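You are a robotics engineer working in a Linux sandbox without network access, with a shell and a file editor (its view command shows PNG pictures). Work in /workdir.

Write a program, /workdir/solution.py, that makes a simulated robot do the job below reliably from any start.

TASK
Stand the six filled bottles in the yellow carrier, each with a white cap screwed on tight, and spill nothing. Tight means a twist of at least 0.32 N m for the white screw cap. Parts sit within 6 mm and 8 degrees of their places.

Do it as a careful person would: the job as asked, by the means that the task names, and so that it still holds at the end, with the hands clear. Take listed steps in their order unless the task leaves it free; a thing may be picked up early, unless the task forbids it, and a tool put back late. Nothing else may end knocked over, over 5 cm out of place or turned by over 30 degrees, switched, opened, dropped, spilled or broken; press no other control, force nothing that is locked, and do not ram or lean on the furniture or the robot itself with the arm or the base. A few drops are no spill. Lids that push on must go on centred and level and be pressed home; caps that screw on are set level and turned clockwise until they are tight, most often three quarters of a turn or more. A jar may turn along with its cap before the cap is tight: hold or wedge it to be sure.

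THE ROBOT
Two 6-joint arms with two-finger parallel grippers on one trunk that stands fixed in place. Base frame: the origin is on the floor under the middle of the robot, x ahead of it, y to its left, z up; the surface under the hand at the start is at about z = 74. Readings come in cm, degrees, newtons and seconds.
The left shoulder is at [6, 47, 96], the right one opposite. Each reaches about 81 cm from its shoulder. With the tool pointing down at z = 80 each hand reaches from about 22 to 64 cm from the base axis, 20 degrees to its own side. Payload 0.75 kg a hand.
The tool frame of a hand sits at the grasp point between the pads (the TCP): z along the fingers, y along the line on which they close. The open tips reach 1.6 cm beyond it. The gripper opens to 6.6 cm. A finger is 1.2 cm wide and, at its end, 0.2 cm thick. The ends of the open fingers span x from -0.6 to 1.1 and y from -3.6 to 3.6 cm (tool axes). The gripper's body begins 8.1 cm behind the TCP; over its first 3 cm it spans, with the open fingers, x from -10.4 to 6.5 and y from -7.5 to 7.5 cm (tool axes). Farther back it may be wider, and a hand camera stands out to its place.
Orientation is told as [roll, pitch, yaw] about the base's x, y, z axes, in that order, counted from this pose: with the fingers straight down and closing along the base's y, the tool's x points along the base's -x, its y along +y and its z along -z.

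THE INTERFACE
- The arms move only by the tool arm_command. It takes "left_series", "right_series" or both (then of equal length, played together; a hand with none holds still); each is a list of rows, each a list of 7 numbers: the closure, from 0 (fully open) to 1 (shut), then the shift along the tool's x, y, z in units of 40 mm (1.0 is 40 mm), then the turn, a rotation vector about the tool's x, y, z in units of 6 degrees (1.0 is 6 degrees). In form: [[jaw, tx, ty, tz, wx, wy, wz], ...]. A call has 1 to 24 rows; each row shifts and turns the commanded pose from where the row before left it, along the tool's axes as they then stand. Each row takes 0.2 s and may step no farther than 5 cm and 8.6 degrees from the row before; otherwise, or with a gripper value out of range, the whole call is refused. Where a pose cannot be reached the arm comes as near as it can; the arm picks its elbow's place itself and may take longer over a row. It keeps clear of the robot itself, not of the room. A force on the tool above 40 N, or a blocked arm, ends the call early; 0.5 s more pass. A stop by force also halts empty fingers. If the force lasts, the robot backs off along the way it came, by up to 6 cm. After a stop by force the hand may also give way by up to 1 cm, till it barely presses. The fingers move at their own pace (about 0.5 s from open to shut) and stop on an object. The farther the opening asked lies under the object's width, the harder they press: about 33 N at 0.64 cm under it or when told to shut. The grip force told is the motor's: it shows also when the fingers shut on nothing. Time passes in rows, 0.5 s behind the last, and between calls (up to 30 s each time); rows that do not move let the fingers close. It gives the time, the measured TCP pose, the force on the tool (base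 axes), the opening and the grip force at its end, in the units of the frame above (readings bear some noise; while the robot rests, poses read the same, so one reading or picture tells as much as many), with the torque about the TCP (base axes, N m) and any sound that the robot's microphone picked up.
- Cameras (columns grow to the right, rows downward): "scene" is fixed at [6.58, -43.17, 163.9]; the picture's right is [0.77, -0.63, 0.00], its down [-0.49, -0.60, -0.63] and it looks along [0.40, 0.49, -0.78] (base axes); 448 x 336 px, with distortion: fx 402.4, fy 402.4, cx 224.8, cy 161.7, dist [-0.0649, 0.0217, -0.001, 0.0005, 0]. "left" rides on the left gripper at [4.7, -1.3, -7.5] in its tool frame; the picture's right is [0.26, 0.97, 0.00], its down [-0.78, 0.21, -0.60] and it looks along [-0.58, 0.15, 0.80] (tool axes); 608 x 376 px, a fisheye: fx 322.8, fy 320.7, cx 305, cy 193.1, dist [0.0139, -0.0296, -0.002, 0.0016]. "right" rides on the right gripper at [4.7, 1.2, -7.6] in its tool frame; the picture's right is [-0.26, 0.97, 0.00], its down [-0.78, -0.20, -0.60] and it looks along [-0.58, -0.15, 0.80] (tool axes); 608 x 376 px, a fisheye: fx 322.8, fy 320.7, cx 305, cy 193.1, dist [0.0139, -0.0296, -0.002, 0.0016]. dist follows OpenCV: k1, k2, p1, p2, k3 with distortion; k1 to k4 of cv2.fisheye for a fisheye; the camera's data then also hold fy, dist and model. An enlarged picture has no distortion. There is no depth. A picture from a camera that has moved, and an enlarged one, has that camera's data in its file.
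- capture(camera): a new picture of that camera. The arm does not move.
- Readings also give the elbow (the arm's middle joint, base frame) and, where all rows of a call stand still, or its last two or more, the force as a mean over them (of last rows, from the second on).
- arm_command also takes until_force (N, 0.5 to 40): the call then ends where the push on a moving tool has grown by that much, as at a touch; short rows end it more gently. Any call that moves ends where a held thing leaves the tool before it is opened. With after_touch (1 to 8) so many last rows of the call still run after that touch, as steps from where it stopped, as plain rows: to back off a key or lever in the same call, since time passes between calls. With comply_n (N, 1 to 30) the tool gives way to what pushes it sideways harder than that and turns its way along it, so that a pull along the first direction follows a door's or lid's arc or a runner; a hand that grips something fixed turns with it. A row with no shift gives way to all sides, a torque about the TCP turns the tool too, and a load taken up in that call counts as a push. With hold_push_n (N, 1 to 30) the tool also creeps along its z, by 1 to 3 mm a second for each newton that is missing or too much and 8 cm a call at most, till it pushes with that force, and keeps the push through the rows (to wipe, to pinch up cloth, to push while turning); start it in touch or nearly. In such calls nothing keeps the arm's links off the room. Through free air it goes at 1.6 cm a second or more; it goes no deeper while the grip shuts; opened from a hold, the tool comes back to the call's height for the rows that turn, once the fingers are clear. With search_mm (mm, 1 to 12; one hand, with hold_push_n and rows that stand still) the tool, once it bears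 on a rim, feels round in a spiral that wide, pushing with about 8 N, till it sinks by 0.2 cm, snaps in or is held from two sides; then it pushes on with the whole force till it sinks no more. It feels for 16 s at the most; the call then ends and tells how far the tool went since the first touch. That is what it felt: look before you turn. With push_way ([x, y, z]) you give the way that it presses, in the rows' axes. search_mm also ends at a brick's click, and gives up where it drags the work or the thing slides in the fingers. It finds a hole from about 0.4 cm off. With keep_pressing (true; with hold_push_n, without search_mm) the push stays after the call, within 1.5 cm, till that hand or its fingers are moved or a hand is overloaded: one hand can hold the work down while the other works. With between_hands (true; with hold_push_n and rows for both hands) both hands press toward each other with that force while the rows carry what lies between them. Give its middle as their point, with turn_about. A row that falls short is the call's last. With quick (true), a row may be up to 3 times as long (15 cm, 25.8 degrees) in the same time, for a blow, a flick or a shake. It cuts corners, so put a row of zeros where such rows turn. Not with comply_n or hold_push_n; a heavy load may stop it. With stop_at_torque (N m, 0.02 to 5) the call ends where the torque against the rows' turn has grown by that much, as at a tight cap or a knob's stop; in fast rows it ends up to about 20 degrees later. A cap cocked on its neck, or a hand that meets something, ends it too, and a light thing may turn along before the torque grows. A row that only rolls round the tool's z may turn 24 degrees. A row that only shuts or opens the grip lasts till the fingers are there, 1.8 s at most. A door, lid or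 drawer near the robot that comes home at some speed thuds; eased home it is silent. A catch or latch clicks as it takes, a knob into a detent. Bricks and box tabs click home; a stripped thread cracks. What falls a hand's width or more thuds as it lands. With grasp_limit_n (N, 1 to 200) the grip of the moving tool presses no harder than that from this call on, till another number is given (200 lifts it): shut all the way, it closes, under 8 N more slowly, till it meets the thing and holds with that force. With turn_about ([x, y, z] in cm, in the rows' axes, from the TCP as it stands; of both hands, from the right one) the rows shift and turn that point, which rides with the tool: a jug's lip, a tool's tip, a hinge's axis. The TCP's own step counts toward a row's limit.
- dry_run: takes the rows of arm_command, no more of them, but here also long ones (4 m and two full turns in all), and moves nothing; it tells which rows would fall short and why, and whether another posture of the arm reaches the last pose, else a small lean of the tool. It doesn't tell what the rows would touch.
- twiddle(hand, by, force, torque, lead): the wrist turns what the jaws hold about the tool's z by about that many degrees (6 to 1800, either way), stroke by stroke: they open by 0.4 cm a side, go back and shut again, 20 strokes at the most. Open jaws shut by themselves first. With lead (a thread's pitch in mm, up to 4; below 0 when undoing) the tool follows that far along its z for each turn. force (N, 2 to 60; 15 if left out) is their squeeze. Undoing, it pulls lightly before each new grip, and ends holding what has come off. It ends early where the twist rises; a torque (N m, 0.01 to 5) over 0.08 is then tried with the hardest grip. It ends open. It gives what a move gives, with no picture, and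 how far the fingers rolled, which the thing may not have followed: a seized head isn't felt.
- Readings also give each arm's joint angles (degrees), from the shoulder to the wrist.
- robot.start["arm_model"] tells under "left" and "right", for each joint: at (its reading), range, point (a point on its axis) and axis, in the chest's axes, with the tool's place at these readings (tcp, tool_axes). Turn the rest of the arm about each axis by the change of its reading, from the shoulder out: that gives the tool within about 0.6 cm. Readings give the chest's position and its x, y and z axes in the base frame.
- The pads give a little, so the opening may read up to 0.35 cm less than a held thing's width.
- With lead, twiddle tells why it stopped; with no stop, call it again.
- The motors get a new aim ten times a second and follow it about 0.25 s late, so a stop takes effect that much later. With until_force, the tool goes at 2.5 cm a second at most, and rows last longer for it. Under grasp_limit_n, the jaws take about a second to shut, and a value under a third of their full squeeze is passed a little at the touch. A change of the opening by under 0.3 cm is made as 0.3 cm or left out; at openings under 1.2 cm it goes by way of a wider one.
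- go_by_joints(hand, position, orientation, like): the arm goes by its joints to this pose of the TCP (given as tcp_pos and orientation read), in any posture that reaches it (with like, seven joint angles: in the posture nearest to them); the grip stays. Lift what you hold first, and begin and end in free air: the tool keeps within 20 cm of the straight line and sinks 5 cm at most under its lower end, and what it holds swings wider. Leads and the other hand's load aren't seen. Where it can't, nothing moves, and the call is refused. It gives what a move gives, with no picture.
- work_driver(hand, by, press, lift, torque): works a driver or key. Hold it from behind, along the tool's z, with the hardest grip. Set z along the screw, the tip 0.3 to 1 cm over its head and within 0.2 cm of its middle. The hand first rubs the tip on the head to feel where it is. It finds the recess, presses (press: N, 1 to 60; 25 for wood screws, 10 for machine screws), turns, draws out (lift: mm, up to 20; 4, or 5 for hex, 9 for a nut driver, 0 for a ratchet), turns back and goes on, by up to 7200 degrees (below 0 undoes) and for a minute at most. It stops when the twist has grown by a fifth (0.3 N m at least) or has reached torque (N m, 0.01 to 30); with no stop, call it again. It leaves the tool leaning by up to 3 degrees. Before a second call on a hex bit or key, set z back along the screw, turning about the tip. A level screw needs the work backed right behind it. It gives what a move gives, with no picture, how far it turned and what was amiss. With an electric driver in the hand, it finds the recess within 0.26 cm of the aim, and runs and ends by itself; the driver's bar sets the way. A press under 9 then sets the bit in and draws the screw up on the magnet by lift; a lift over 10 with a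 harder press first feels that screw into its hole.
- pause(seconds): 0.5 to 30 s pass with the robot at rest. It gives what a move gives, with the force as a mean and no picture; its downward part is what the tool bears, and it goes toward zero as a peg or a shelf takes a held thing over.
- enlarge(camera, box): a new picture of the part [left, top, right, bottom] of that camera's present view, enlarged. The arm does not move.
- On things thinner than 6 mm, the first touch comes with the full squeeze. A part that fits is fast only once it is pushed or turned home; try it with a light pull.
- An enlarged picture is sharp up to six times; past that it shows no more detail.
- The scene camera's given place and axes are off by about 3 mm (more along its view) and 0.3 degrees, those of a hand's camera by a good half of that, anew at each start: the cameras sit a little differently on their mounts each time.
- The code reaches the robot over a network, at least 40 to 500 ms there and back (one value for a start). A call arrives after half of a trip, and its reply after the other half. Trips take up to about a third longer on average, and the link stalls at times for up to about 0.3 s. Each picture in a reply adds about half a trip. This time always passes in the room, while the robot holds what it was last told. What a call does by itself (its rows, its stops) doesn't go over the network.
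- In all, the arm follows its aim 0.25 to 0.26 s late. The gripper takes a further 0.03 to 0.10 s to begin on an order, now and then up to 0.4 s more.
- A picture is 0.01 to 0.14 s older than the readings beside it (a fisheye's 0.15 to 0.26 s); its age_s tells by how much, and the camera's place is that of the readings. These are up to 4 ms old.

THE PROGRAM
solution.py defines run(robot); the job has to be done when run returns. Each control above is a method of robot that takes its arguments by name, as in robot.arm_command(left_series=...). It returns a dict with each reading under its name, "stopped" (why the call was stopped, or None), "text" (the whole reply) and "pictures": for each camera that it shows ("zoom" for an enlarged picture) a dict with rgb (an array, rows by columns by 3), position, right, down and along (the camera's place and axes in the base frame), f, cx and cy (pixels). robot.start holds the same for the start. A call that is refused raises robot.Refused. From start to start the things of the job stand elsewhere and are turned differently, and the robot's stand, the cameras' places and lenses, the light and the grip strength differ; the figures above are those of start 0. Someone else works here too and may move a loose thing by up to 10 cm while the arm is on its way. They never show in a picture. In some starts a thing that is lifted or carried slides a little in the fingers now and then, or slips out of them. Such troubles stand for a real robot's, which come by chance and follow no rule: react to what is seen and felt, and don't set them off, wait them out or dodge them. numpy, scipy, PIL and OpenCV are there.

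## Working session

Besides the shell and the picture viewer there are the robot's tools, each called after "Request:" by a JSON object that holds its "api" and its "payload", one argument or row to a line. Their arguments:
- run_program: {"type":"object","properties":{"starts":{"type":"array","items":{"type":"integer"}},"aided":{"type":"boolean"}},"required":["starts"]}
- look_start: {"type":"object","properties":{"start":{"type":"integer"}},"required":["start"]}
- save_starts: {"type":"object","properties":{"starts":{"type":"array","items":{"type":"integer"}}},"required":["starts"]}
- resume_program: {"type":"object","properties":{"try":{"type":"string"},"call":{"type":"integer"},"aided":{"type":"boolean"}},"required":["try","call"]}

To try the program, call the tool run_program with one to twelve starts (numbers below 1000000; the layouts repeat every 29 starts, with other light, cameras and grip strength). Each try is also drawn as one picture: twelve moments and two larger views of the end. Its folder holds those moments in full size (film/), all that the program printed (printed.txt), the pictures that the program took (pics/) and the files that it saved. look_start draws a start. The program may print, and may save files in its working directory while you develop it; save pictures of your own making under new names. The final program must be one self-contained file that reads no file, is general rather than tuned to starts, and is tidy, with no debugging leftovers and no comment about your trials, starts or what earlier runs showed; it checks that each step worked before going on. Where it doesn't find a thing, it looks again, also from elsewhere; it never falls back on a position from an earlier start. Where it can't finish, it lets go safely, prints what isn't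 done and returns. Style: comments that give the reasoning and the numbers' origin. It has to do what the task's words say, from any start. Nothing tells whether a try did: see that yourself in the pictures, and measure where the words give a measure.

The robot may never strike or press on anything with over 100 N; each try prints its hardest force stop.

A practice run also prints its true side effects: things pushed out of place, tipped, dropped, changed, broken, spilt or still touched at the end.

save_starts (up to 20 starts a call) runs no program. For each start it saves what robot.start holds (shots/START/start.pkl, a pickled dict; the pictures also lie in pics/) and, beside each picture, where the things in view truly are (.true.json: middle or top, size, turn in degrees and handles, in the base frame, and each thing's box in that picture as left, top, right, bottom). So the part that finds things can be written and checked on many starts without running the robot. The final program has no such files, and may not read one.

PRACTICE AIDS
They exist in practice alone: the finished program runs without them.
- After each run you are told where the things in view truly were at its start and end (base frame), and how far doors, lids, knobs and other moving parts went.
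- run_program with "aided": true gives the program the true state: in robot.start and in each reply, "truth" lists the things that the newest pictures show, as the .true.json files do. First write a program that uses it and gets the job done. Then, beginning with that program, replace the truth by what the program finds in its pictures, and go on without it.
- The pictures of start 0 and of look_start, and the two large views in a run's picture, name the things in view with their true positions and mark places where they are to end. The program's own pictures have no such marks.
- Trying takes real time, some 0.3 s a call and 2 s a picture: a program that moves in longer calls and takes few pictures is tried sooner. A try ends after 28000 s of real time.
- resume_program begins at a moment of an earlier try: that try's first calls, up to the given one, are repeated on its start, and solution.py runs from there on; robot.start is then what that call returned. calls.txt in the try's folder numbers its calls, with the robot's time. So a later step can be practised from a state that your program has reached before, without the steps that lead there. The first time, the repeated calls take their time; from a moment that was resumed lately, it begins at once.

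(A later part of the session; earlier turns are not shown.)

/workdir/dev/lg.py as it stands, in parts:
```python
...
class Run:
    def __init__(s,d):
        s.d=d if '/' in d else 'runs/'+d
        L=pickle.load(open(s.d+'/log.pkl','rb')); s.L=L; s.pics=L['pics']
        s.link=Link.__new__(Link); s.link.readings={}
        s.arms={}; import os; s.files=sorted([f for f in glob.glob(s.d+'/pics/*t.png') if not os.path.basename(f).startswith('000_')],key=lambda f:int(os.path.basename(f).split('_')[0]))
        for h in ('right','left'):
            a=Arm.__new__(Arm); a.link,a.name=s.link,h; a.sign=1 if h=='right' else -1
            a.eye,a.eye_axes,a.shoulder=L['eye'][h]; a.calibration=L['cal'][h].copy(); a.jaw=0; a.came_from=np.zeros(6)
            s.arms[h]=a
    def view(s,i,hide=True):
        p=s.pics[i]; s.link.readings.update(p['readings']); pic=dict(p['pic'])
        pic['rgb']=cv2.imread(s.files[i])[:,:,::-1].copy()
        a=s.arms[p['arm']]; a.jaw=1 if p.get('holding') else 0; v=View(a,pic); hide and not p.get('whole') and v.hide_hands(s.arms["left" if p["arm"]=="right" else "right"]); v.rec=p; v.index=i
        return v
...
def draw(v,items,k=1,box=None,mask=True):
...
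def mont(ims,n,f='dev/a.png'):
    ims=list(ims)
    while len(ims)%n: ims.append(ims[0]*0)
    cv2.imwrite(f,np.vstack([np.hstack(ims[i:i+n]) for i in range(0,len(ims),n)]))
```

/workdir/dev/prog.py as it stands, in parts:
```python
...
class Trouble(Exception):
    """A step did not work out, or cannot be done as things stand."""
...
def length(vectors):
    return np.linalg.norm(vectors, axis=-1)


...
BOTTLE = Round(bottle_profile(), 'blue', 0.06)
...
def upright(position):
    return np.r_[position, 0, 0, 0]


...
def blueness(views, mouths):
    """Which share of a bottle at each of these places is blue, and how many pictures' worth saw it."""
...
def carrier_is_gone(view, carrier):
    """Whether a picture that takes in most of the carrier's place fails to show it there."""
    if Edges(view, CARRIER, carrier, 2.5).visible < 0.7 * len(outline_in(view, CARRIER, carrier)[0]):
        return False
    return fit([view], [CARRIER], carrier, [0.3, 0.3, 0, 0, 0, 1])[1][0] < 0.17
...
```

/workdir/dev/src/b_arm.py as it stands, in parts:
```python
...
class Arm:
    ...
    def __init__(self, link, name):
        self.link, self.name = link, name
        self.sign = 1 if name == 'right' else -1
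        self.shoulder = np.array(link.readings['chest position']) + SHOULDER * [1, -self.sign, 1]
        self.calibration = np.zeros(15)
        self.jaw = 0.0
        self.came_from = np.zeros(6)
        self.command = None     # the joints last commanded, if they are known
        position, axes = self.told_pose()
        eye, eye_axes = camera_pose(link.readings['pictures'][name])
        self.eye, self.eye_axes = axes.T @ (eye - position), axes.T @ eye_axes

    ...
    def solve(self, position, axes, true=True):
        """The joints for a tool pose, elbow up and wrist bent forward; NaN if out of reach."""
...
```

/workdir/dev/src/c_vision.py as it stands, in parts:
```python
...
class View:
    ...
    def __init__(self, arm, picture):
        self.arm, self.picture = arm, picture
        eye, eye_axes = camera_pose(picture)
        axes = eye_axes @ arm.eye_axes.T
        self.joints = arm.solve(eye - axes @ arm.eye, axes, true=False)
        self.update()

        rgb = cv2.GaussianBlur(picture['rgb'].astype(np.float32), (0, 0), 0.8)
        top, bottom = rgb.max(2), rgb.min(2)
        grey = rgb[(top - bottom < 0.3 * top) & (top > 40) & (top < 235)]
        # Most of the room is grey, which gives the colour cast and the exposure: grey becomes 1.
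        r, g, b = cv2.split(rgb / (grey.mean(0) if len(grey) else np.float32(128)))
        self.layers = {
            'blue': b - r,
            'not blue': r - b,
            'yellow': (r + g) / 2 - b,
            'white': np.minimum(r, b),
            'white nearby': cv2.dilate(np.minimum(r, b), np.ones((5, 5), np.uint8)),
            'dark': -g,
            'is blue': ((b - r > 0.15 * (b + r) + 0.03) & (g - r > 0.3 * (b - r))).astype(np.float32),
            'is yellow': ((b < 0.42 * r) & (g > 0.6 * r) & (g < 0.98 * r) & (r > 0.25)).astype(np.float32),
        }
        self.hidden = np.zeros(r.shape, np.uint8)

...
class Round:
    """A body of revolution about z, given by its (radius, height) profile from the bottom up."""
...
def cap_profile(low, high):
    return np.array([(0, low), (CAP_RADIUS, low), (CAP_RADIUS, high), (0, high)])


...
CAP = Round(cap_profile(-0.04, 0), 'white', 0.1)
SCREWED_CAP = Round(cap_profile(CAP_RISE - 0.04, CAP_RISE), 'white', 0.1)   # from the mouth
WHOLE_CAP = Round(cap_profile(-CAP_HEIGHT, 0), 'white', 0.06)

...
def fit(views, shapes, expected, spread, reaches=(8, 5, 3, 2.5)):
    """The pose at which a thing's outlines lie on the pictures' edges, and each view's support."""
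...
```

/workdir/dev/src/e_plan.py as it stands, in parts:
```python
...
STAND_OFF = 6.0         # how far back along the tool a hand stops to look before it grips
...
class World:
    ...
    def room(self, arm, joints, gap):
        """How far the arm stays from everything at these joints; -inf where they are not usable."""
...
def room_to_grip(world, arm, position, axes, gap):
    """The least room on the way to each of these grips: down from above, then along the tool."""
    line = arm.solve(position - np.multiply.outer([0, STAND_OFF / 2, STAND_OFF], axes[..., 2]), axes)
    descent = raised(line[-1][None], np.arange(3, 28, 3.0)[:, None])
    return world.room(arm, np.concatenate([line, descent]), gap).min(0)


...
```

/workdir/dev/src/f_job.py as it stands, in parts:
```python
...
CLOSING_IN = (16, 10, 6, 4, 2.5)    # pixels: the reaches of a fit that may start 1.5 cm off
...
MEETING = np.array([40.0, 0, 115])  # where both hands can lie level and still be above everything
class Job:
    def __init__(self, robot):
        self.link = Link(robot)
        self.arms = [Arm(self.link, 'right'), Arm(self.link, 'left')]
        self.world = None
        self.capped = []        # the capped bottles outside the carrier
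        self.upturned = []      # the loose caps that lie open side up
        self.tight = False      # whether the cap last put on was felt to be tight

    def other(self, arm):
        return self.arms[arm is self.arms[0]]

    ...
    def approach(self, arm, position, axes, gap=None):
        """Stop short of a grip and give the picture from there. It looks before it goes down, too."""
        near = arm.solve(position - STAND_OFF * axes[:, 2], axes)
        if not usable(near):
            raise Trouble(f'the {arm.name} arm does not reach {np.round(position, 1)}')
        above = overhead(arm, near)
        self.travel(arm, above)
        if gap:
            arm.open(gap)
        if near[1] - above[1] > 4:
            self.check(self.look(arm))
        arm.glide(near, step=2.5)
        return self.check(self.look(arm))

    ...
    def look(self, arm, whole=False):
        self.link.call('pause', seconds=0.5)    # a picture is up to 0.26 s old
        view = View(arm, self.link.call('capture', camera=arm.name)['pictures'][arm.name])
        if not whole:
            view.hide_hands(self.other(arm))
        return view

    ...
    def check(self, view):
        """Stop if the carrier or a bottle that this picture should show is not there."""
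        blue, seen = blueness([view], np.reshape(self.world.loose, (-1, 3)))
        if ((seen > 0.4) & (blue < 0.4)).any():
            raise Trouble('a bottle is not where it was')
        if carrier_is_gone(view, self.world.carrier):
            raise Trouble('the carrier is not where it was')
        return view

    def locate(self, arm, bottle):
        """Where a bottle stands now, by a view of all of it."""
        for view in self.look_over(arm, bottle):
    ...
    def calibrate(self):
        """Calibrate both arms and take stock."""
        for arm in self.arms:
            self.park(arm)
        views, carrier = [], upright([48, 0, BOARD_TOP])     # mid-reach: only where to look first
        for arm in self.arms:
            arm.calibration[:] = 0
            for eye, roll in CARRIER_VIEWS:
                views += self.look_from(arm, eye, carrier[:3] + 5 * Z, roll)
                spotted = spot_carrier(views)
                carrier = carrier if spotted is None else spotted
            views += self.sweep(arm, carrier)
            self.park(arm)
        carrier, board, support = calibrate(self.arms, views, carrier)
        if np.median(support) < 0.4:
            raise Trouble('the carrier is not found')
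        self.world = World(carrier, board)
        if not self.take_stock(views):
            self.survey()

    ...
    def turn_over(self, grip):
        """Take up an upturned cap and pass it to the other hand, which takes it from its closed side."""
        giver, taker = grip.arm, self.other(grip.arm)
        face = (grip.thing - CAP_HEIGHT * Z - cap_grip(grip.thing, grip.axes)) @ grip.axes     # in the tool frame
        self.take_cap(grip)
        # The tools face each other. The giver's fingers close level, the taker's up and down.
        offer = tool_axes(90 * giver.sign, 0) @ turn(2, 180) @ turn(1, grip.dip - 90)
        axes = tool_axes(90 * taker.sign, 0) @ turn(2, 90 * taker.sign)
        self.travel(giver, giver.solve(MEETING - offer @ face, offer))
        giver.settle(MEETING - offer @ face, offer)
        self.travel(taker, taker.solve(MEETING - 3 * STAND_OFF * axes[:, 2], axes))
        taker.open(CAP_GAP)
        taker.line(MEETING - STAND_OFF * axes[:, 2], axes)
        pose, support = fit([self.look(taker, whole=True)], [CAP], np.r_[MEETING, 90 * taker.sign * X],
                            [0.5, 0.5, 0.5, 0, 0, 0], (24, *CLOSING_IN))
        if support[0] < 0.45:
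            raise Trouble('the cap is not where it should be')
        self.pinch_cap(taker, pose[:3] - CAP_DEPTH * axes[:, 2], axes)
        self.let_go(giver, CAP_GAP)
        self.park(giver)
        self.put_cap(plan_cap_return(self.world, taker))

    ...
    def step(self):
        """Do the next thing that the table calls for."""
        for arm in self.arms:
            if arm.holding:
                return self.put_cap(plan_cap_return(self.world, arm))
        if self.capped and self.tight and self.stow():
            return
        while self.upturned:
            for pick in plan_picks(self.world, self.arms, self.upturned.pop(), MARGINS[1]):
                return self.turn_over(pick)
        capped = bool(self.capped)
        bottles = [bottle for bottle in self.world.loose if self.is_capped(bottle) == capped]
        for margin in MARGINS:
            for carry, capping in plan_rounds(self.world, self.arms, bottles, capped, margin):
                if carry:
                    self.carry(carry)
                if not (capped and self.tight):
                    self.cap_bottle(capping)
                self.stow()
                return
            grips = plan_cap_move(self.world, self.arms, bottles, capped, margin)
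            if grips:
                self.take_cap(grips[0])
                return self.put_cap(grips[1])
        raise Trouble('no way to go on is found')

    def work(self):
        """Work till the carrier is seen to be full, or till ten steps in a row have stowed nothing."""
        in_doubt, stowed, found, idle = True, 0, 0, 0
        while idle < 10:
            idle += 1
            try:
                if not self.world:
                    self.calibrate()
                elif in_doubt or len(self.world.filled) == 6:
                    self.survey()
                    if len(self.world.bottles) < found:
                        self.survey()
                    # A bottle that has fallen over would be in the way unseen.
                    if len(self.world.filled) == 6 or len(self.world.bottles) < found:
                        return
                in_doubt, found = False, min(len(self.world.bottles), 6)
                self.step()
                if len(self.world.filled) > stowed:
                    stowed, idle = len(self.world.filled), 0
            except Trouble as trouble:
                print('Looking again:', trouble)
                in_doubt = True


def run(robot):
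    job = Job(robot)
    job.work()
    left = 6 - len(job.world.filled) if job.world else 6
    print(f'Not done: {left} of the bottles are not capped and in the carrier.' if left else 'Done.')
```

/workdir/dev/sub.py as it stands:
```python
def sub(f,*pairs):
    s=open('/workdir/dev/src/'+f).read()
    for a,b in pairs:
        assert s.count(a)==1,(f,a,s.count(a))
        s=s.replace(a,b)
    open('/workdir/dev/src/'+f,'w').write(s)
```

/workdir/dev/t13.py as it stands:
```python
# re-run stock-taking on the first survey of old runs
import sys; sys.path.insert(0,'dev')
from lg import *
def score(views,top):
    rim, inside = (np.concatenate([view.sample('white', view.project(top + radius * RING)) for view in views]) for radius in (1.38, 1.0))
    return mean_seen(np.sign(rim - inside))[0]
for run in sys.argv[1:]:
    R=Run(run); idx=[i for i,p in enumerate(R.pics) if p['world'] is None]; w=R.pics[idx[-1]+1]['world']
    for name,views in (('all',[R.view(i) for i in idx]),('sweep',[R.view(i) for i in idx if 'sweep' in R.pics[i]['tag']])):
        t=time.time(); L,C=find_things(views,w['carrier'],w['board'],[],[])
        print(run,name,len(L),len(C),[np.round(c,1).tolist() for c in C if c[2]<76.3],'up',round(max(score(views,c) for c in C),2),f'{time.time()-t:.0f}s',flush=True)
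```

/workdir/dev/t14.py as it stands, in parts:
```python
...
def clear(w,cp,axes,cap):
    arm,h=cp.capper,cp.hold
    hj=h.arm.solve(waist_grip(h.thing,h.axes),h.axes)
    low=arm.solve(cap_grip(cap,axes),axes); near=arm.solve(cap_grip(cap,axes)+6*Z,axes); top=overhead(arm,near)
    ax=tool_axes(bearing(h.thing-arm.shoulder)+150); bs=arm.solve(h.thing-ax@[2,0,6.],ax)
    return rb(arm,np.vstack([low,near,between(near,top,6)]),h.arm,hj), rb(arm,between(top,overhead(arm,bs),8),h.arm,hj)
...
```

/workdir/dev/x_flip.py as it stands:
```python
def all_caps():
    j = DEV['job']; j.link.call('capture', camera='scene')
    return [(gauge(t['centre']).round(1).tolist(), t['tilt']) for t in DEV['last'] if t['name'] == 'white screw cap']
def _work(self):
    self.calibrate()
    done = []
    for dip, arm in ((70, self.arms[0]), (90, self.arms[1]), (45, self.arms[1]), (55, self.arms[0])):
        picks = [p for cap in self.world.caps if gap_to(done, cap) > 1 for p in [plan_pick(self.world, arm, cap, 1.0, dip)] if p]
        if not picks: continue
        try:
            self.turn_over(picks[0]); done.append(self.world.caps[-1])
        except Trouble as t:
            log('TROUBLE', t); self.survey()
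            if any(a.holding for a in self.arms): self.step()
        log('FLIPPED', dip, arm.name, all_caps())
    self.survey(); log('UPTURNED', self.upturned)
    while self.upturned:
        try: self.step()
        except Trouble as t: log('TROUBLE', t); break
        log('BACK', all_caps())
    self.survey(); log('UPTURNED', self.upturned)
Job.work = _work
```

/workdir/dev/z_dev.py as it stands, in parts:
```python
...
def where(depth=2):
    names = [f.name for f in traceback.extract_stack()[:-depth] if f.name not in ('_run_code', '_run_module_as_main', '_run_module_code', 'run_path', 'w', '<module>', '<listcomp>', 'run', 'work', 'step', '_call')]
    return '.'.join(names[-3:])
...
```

View /workdir/dev/a.png

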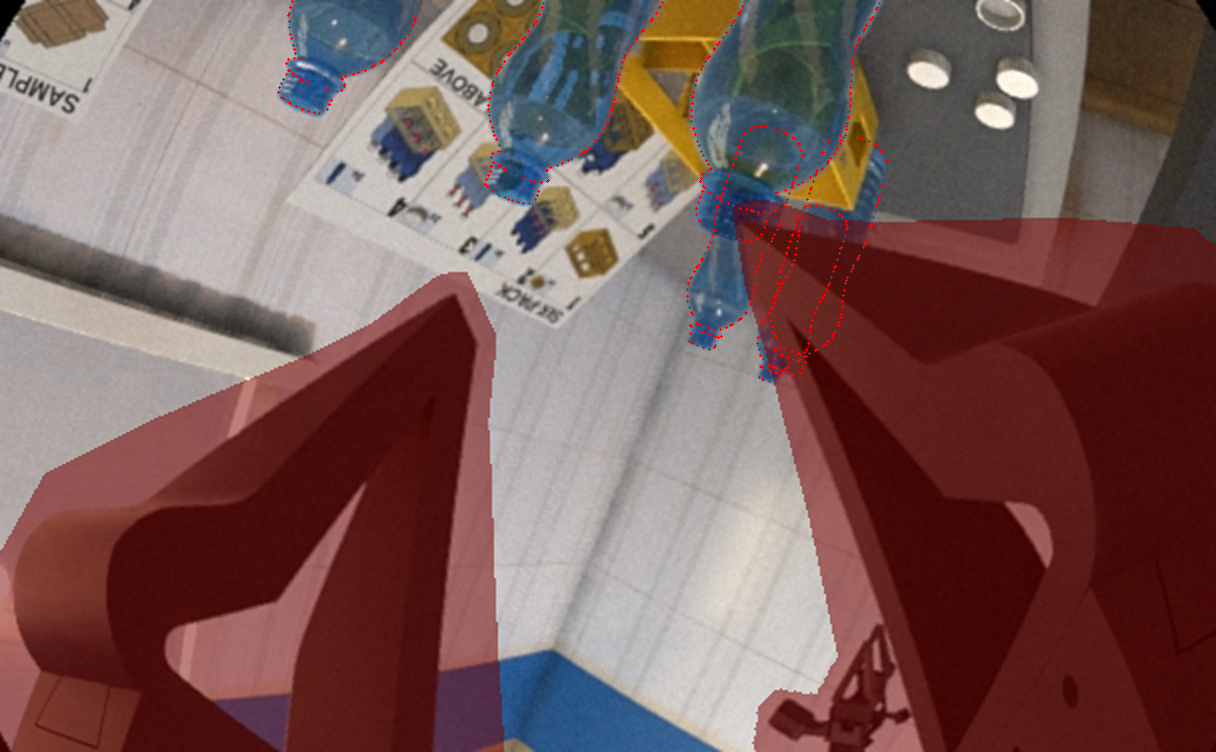

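```bash
cd /workdir; python - <<'EOF'
import sys; sys.path.insert(0,'dev')
from lg import *
R=Run('022_start0'); v=R.view(92)
rgb = cv2.GaussianBlur(v.picture['rgb'].astype(np.float32), (0, 0), 0.8)
top, bottom = rgb.max(2), rgb.min(2); grey = rgb[(top - bottom < 0.3 * top) & (top > 40) & (top < 235)].mean(0); n=rgb/grey
for u,w in ((780,40),(800,70),(830,20),(760,90),(750,30),(810,110),(600,20),(590,60),(550,120),(350,30)): 
    r,g,b=n[w//2,u//2]; print(u,w,n[w//2,u//2],round((g-r)/(g+r),2),round((b-r)/(b+r),2))
EOF
cat runs/01[89]*/log.txt runs/020*/log.txt | grep -a CHECK | python -c "
import sys,re,numpy as np
out=[]
for l in sys.stdin:
    a,b=[np.array(x.split(),float) for x in re.findall(r'\[(.*?)\]',l)]
    out+=list(a[b>0.4])
out=np.sort(out); print(len(out),out[:40])"
```

```text
780 40 [0.44 0.62 0.47] 0.17 0.03
800 70 [0.35 0.48 0.42] 0.15 0.09
830 20 [0.37 0.52 0.51] 0.18 0.16
760 90 [0.38 0.5  0.46] 0.14 0.1
750 30 [0.7  0.73 0.74] 0.02 0.03
810 110 [0.44 0.61 0.51] 0.16 0.07
600 20 [0.53 0.72 0.83] 0.15 0.22
590 60 [0.52 0.62 0.59] 0.09 0.06
550 120 [0.44 0.62 0.74] 0.17 0.25
350 30 [0.51 0.77 0.97] 0.2 0.32
1760 [0.44 0.45 0.46 0.48 0.5  0.51 0.51 0.51 0.51 0.55 0.55 0.55 0.55 0.56
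 0.56 0.56 0.56 0.56 0.56 0.57 0.58 0.58 0.58 0.58 0.59 0.59 0.59 0.6
 0.6  0.61 0.61 0.62 0.63 0.63 0.64 0.64 0.64 0.65 0.65 0.65]
```

```bash
cd /workdir/dev; python - <<'EOF'
from sub import sub
sub('c_vision.py',("""        self.layers = {
""","""        blue = (b - r > 0.15 * (b + r) + 0.03) & (g - r > 0.3 * (b - r))
        green = (g - r > 0.1 * (g + r) + 0.02) & (g > b)     # a bottle with the carrier behind it
        self.layers = {
"""),
("""'is blue': ((b - r > 0.15 * (b + r) + 0.03) & (g - r > 0.3 * (b - r))).astype(np.float32),""","""'is blue': (blue | green).astype(np.float32),"""),
("""WHOLE_CAP = Round(""","""SHADED_CAP = Round(cap_profile(-0.04, 0), 'dark', 0.06)
WHOLE_CAP = Round("""))
sub('f_job.py',("""        pose, support = fit([self.look(taker, whole=True)], [CAP], np.r_[MEETING, 90 * taker.sign * X],
                            [0.5, 0.5, 0.5, 0, 0, 0], (24, *CLOSING_IN))
        if support[0] < 0.45:
""","""        # Facing sideways the cap is lit dimly: it is brighter than the hand but darker than the wall.
        pose, support = fit([self.look(taker, whole=True)], [CAP, SHADED_CAP], np.r_[MEETING, 90 * taker.sign * X],
                            [0.4, 0.3, 0.4, 0, 0, 0], CLOSING_IN)
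        if support[0] < 0.15:
"""))
EOF
cd ..; bash dev/build.sh; cat > dev/t20.py <<'EOF'
import sys; sys.path.insert(0,'dev')
from lg import *
out=[]
for run in sys.argv[1:]:
    R=Run(run)
    for i,p in enumerate(R.pics):
        if p['world'] and ('approach' in p['tag'] or 'locate' in p['tag']) and len(p['world']['loose']):
            v=R.view(i); L=np.array(p['world']['loose']); b,s=blueness([v],L)
            out+=[(round(float(x),2),round(float(y),2),run,i) for x,y in zip(b,s) if y>0.4]
out.sort(); print(len(out),out[:12])
EOF
(timeout 560 python dev/t20.py 020_start{13,19,26,27,28,31,32,34,37,44,50} 022_start0 > /tmp/a.txt 2>&1 & timeout 560 python dev/t20.py $(cd runs; ls -d 019_* | grep -v 25) > /tmp/b.txt 2>&1; wait); cat /tmp/a.txt /tmp/b.txt; (timeout 560 python dev/t13.py 020_start{13,19,26,27,28,31,32,34,37,44,50,54} > /tmp/a.txt 2>&1 & timeout 560 python dev/t13.py $(cd runs; ls -d 019_*) > /tmp/b.txt 2>&1; wait); cat /tmp/a.txt /tmp/b.txt | awk '{printf "%s %s %s %s; ", substr($1,3),$2,$3,$4}'
```

```text
610 [(0.44, 1.0, '020_start37', 60), (0.46, 1.0, '020_start31', 56), (0.5, 1.0, '020_start44', 47), (0.51, 1.0, '020_start31', 56), (0.51, 1.0, '020_start37', 50), (0.55, 0.63, '020_start31', 66), (0.56, 1.0, '020_start44', 46), (0.57, 1.0, '020_start13', 62), (0.58, 0.74, '020_start27', 26), (0.6, 0.85, '020_start44', 46), (0.61, 1.0, '020_start31', 55), (0.62, 0.48, '022_start0', 92)]
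671 [(0.51, 1.0, '019_start11', 72), (0.51, 1.0, '019_start14', 52), (0.55, 1.0, '019_start9', 73), (0.56, 0.48, '019_start10', 46), (0.56, 1.0, '019_start12', 27), (0.56, 1.0, '019_start4', 39), (0.56, 1.0, '019_start4', 49), (0.58, 0.59, '019_start21', 60), (0.59, 1.0, '019_start12', 26), (0.59, 1.0, '019_start4', 59), (0.61, 0.81, '019_start12', 59), (0.64, 0.7, '019_start12', 26)]
0_start13 all 6 6; 0_start13 sweep 6 6; 0_start19 all 6 5; 0_start19 sweep 6 5; 0_start26 all 6 6; 0_start26 sweep 6 6; 0_start27 all 6 6; 0_start27 sweep 6 5; 0_start28 all 6 6; 0_start28 sweep 6 6; 0_start31 all 6 6; 0_start31 sweep 6 6; 0_start32 all 6 6; 0_start32 sweep 6 6; 0_start34 all 6 6; 0_start34 sweep 6 5; 0_start37 all 6 6; 0_start37 sweep 6 6; 0_start44 all 6 6; 0_start44 sweep 6 6; 0_start50 all 6 5; 0_start50 sweep 6 5; 0_start54 all 6 6; 0_start54 sweep 6 6; 9_start10 all 6 6; 9_start10 sweep 6 6; 9_start11 all 6 6; 9_start11 sweep 6 4; 9_start12 all 6 6; 9_start12 sweep 6 5; 9_start14 all 6 6; 9_start14 sweep 6 6; 9_start16 all 6 6; 9_start16 sweep 6 6; 9_start20 all 6 6; 9_start20 sweep 6 6; 9_start21 all 6 6; 9_start21 sweep 6 5; 9_start23 all 6 6; 9_start23 sweep 6 6; 9_start25 all 6 6; 9_start25 sweep 6 6; 9_start4 all 6 6; 9_start4 sweep 6 6; 9_start7 all 6 6; 9_start7 sweep 6 5; 9_start9 all 6 6; 9_start9 sweep 6 5; 
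```

```bash
cd /workdir; python - <<'EOF'
import sys; sys.path.insert(0,'dev')
from lg import *
ims=[]
for run,i in (('020_start37',60),('020_start31',56),('020_start44',47),('019_start11',72)):
    R=Run(run); v=R.view(i); w=R.pics[i]['world']; L=np.array(w['loose']); b,s=blueness([v],L); k=np.argmin(np.where(s>.4,b,9)); print(R.pics[i]['tag'],L[k],b[k])
    im=draw(v,[(BOTTLE,upright(L[k]),(0,0,255))],1)
    ims.append(im)
mont(ims,2)
EOF
```

```text
carry.sight.approach [56.41 39.25 97.4 ] 0.4444444477558136
carry.sight.approach [59.55 20.46 98.4 ] 0.46289923787117004
carry.sight.approach [ 51.47 -26.07  98.4 ] 0.4998844265937805
carry.sight.approach [53.08 39.64 97.4 ] 0.5132123231887817
```

View /workdir/dev/a.png

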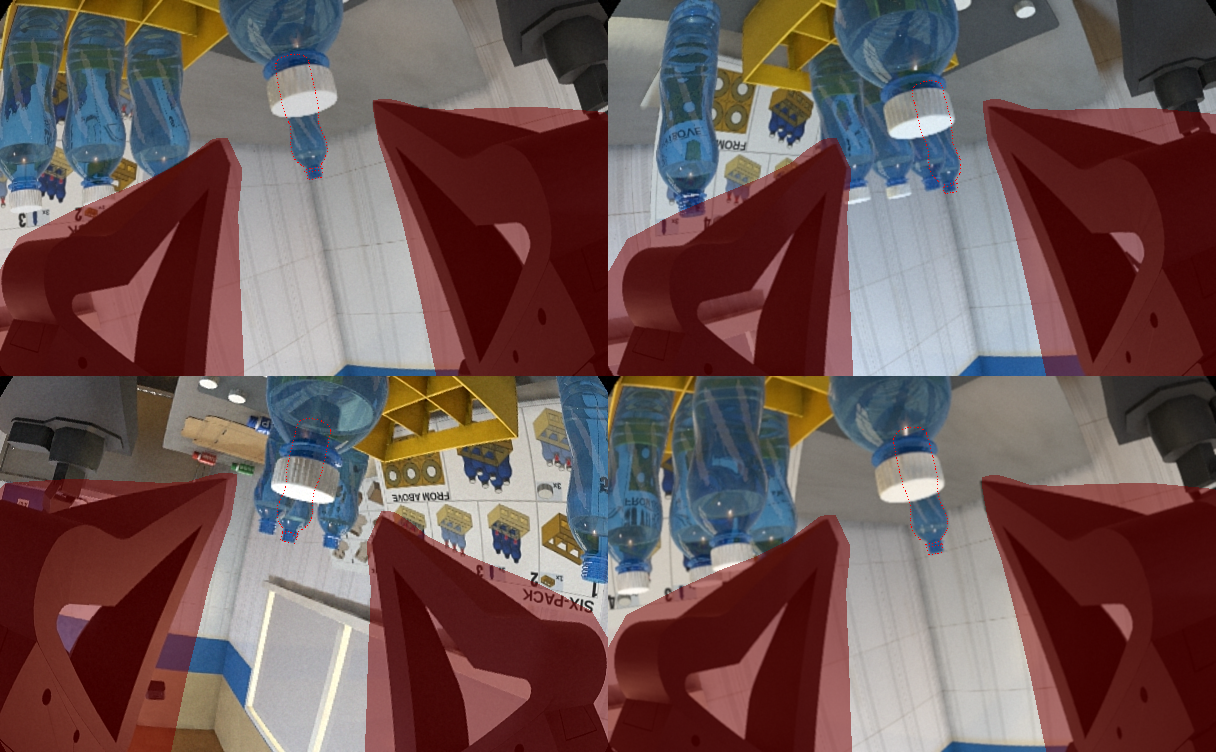

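```bash
cd /workdir/dev; python - <<'EOF'
from sub import sub
sub('b_arm.py',("""        self.command = None     # the joints last commanded, if they are known
""","""        self.command = None     # the joints last commanded, if they are known
        self.failed = []        # the grips (TCP, axes) at which a step went wrong
"""))
sub('e_plan.py',('''    """The least room on the way to each of these grips: down from above, then along the tool."""
''','''    """The least room on the way to each of these grips: down from above, then along the tool.

    Within 2 cm and 13 degrees of a grip that has gone wrong twice there is none, so another is tried.
    """
'''),
("""    return world.room(arm, np.concatenate([line, descent]), gap).min(0)
""","""    failures = sum((length(position - place) < 2) & ((axes * turned).sum((-1, -2)) > 2.95)
                   for place, turned in arm.failed)
    return np.where(failures < 2, world.room(arm, np.concatenate([line, descent]), gap).min(0), -np.inf)
"""))
sub('f_job.py',("""        self.tight = False      # whether the cap last put on was felt to be tight
""","""        self.tight = False      # whether the cap last put on was felt to be tight
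        self.last_grip = None   # the arm that last went for something, and its grip
        self.alarms = 0         # how often a glance has stopped the work on the present bottle
"""),
("""        near = arm.solve(position - STAND_OFF * axes[:, 2], axes)
""","""        self.last_grip = arm, (position, axes)
        near = arm.solve(position - STAND_OFF * axes[:, 2], axes)
"""),
('''        """Stop if the carrier or a bottle that this picture should show is not there."""
        blue, seen = blueness([view], np.reshape(self.world.loose, (-1, 3)))
        if ((seen > 0.4) & (blue < 0.4)).any():
            raise Trouble('a bottle is not where it was')
        if carrier_is_gone(view, self.world.carrier):
            raise Trouble('the carrier is not where it was')
        return view
''','''        """Stop if the carrier or a bottle that this picture should show is not there.

        It may only be hidden, so after two such stops the survey that followed them is believed.
        """
        blue, seen = blueness([view], np.reshape(self.world.loose, (-1, 3)))
        if self.alarms < 2 and (((seen > 0.4) & (blue < 0.4)).any() or carrier_is_gone(view, self.world.carrier)):
            self.alarms += 1
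            raise Trouble('a bottle or the carrier is not where it was')
        return view
'''),
("""        raise Trouble('no way to go on is found')
""","""        for arm in self.arms:
            arm.failed.clear()
        raise Trouble('no way to go on is found')
"""),
("""            idle += 1
""","""            idle, self.last_grip = idle + 1, None
"""),
("stowed, idle = len(self.world.filled), 0","stowed, idle, self.alarms = len(self.world.filled), 0, 0"),
("""                in_doubt = True


""","""                in_doubt = True
                if self.last_grip:
                    arm, grip = self.last_grip
                    arm.failed.append(grip)


"""))
EOF
cd ..; sed -i 's/a.came_from=np.zeros(6)/a.came_from=np.zeros(6); a.failed=[]/' dev/lg.py; sed -i 's/for dip, arm in ((70, self.arms\[0\]), (90, self.arms\[1\]), (45, self.arms\[1\]), (55, self.arms\[0\]))/for dip, arm in ((70, self.arms[0]), (90, self.arms[1]), (45, self.arms[0]))/' dev/x_flip.py;  bash dev/mk.sh "$(cat dev/x_flip.py)"; python dev/t8.py 0 0 5
```

```text
0 [49.6  1. ]  -ll -rr rrl(32,53) lll rrr cl70 lll t10
5 [ 49.6 -14. ]  llr(32,52) rrr rrr cr70 <31> lll cr70 llr(38,46) cr55 rrr t15
```

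Request:
{"api": "run_program", "payload": {
  "starts": [0,7],
  "aided": true
}}

```text
start 0: the program ran to its end; ended at 918 s after 483 calls; force stops 0; side effects: none; picture: runs/023_start0/film.png
truly, at the start (base frame, cm): filled bottle middle [54.6, 18.5, 86.7], turned -90.0 degrees; filled bottle middle [54.1, 38.6, 85.7], turned -49.0 degrees; filled bottle middle [45.3, 17.9, 86.7], turned 104.0 degrees; filled bottle middle [50.4, -15.6, 86.7], turned -166.0 degrees; filled bottle middle [56.2, -25.5, 86.7], turned -45.0 degrees; filled bottle middle [37.8, -16.2, 86.7], turned 70.0 degrees; white screw cap middle [29.5, 1.1, 75.7], turned 98.0 degrees; white screw cap middle [37.4, 13.5, 75.7], turned -100.0 degrees; white screw cap middle [36.5, 5.4, 75.7], turned 70.0 degrees; white screw cap middle [31.3, 5.8, 75.7], turned -88.0 degrees; white screw cap middle [38.1, -23.6, 75.7], turned -163.0 degrees; white screw cap middle [32.5, -4.3, 75.7], turned -128.0 degrees; grey work board middle [44.1, 1.0, 74.5], turned -90.0 degrees; bottle carrier middle [49.6, 1.0, 79.6], turned -90.0 degrees; blue water sample middle [44.7, -34.5, 75.4], turned -178.0 degrees; brown sample box left front ear middle [35.9, -43.2, 74.1], turned to -0.0 degrees (shut 90.0, open 0.0)
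truly, at the end (base frame, cm): filled bottle middle [54.5, 18.5, 86.7], turned -90.0 degrees; filled bottle middle [54.1, 38.6, 85.7], turned -49.0 degrees; filled bottle middle [45.2, 17.9, 86.7], turned 104.0 degrees; filled bottle middle [50.4, -15.6, 86.7], turned -166.0 degrees; filled bottle middle [56.2, -25.5, 86.7], turned -45.0 degrees; filled bottle middle [37.8, -16.2, 86.7], turned 70.0 degrees; white screw cap middle [29.5, 1.1, 75.7], turned 98.0 degrees; white screw cap middle [30.2, 14.3, 75.7], turned -66.0 degrees; white screw cap middle [30.7, -28.1, 75.7], turned -127.0 degrees; white screw cap middle [30.7, 24.0, 75.7], turned 167.0 degrees; white screw cap middle [38.1, -23.6, 75.7], turned -163.0 degrees; white screw cap middle [32.5, -4.3, 75.7], turned -128.0 degrees
truly, parts that move: brown sample box left front ear turns from 90 (shut) to 0 (open) degrees: -0 at the start, -0 to -0 on the way, -0 at the end; brown sample box left side turns from 90 (shut) to 0 (open) degrees: 0 at the start, 0 to 0 on the way, 0 at the end; brown sample box left back ear turns from 90 (shut) to 0 (open) degrees: 0 at the start, 0 to 0 on the way, 0 at the end; brown sample box left lid wing turns from 90 (shut) to 0 (open) degrees: 0 at the start, 0 to 0 on the way, 0 at the end; brown sample box inner wall turns from 90 (shut) to 0 (open) degrees: 0 at the start, 0 to 0 on the way, 0 at the end; brown sample box front wall turns from 90 (shut) to 0 (open) degrees: -0 at the start, -0 to -0 on the way, -0 at the end
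Not done: 6 of the bottles are not capped and in the carrier.
filled 0 real 902

start 7: the program ran to its end; ended at 845 s after 386 calls; force stops 0; side effects: none; picture: runs/023_start7/film.png
truly, at the start (base frame, cm): filled bottle middle [49.6, 13.5, 86.7], turned -90.0 degrees; filled bottle middle [53.3, 26.6, 86.7], turned 64.0 degrees; filled bottle middle [42.9, 22.2, 86.7], turned 95.0 degrees; filled bottle middle [45.7, -21.0, 86.7], turned 140.0 degrees; filled bottle middle [46.6, -31.0, 86.7], turned -90.0 degrees; filled bottle middle [36.3, -24.4, 86.7], turned 93.0 degrees; white screw cap middle [28.6, 15.5, 75.7], turned -54.0 degrees; white screw cap middle [36.0, 22.9, 75.7], turned -106.0 degrees; white screw cap middle [28.1, -18.9, 75.7], turned -135.0 degrees; white screw cap middle [53.9, -20.0, 75.7], turned 23.0 degrees; white screw cap middle [33.7, -12.5, 75.7], turned -63.0 degrees; white screw cap middle [26.7, -24.9, 75.7], turned -126.0 degrees; bottle carrier middle [44.6, -4.0, 79.6], turned -90.0 degrees; blue water sample middle [39.6, -39.5, 75.4], turned -178.0 degrees; grey work board middle [39.1, -4.0, 74.5], turned -90.0 degrees; brown sample box left side middle [39.9, -48.2, 74.1], turned to 0.0 degrees (shut 90.0, open 0.0)
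truly, at the end (base frame, cm): filled bottle middle [49.6, 13.5, 86.7], turned -90.0 degrees; filled bottle middle [53.3, 26.6, 86.7], turned 64.0 degrees; filled bottle middle [42.9, 22.2, 86.7], turned 94.0 degrees; filled bottle middle [45.7, -21.0, 86.7], turned 140.0 degrees; filled bottle middle [46.6, -31.0, 86.7], turned -90.0 degrees; filled bottle middle [36.3, -24.4, 86.7], turned 93.0 degrees; white screw cap middle [25.5, 2.9, 75.7], turned -121.0 degrees; white screw cap middle [36.0, 22.9, 75.7], turned -107.0 degrees; white screw cap middle [28.1, -18.9, 75.7], turned -135.0 degrees; white screw cap middle [53.9, -20.0, 75.7], turned 23.0 degrees; white screw cap middle [33.9, -4.3, 75.7], turned -62.0 degrees; white screw cap middle [26.7, -24.9, 75.7], turned -126.0 degrees
truly, parts that move: brown sample box left side turns from 90 (shut) to 0 (open) degrees: 0 at the start, 0 to 0 on the way, 0 at the end; brown sample box left front ear turns from 90 (shut) to 0 (open) degrees: -0 at the start, -0 to -0 on the way, -0 at the end; brown sample box left back ear turns from 90 (shut) to 0 (open) degrees: 0 at the start, 0 to 0 on the way, 0 at the end; brown sample box left lid wing turns from 90 (shut) to 0 (open) degrees: 0 at the start, 0 to 0 on the way, 0 at the end
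Not done: 6 of the bottles are not capped and in the carrier.
filled 0 real 752
```

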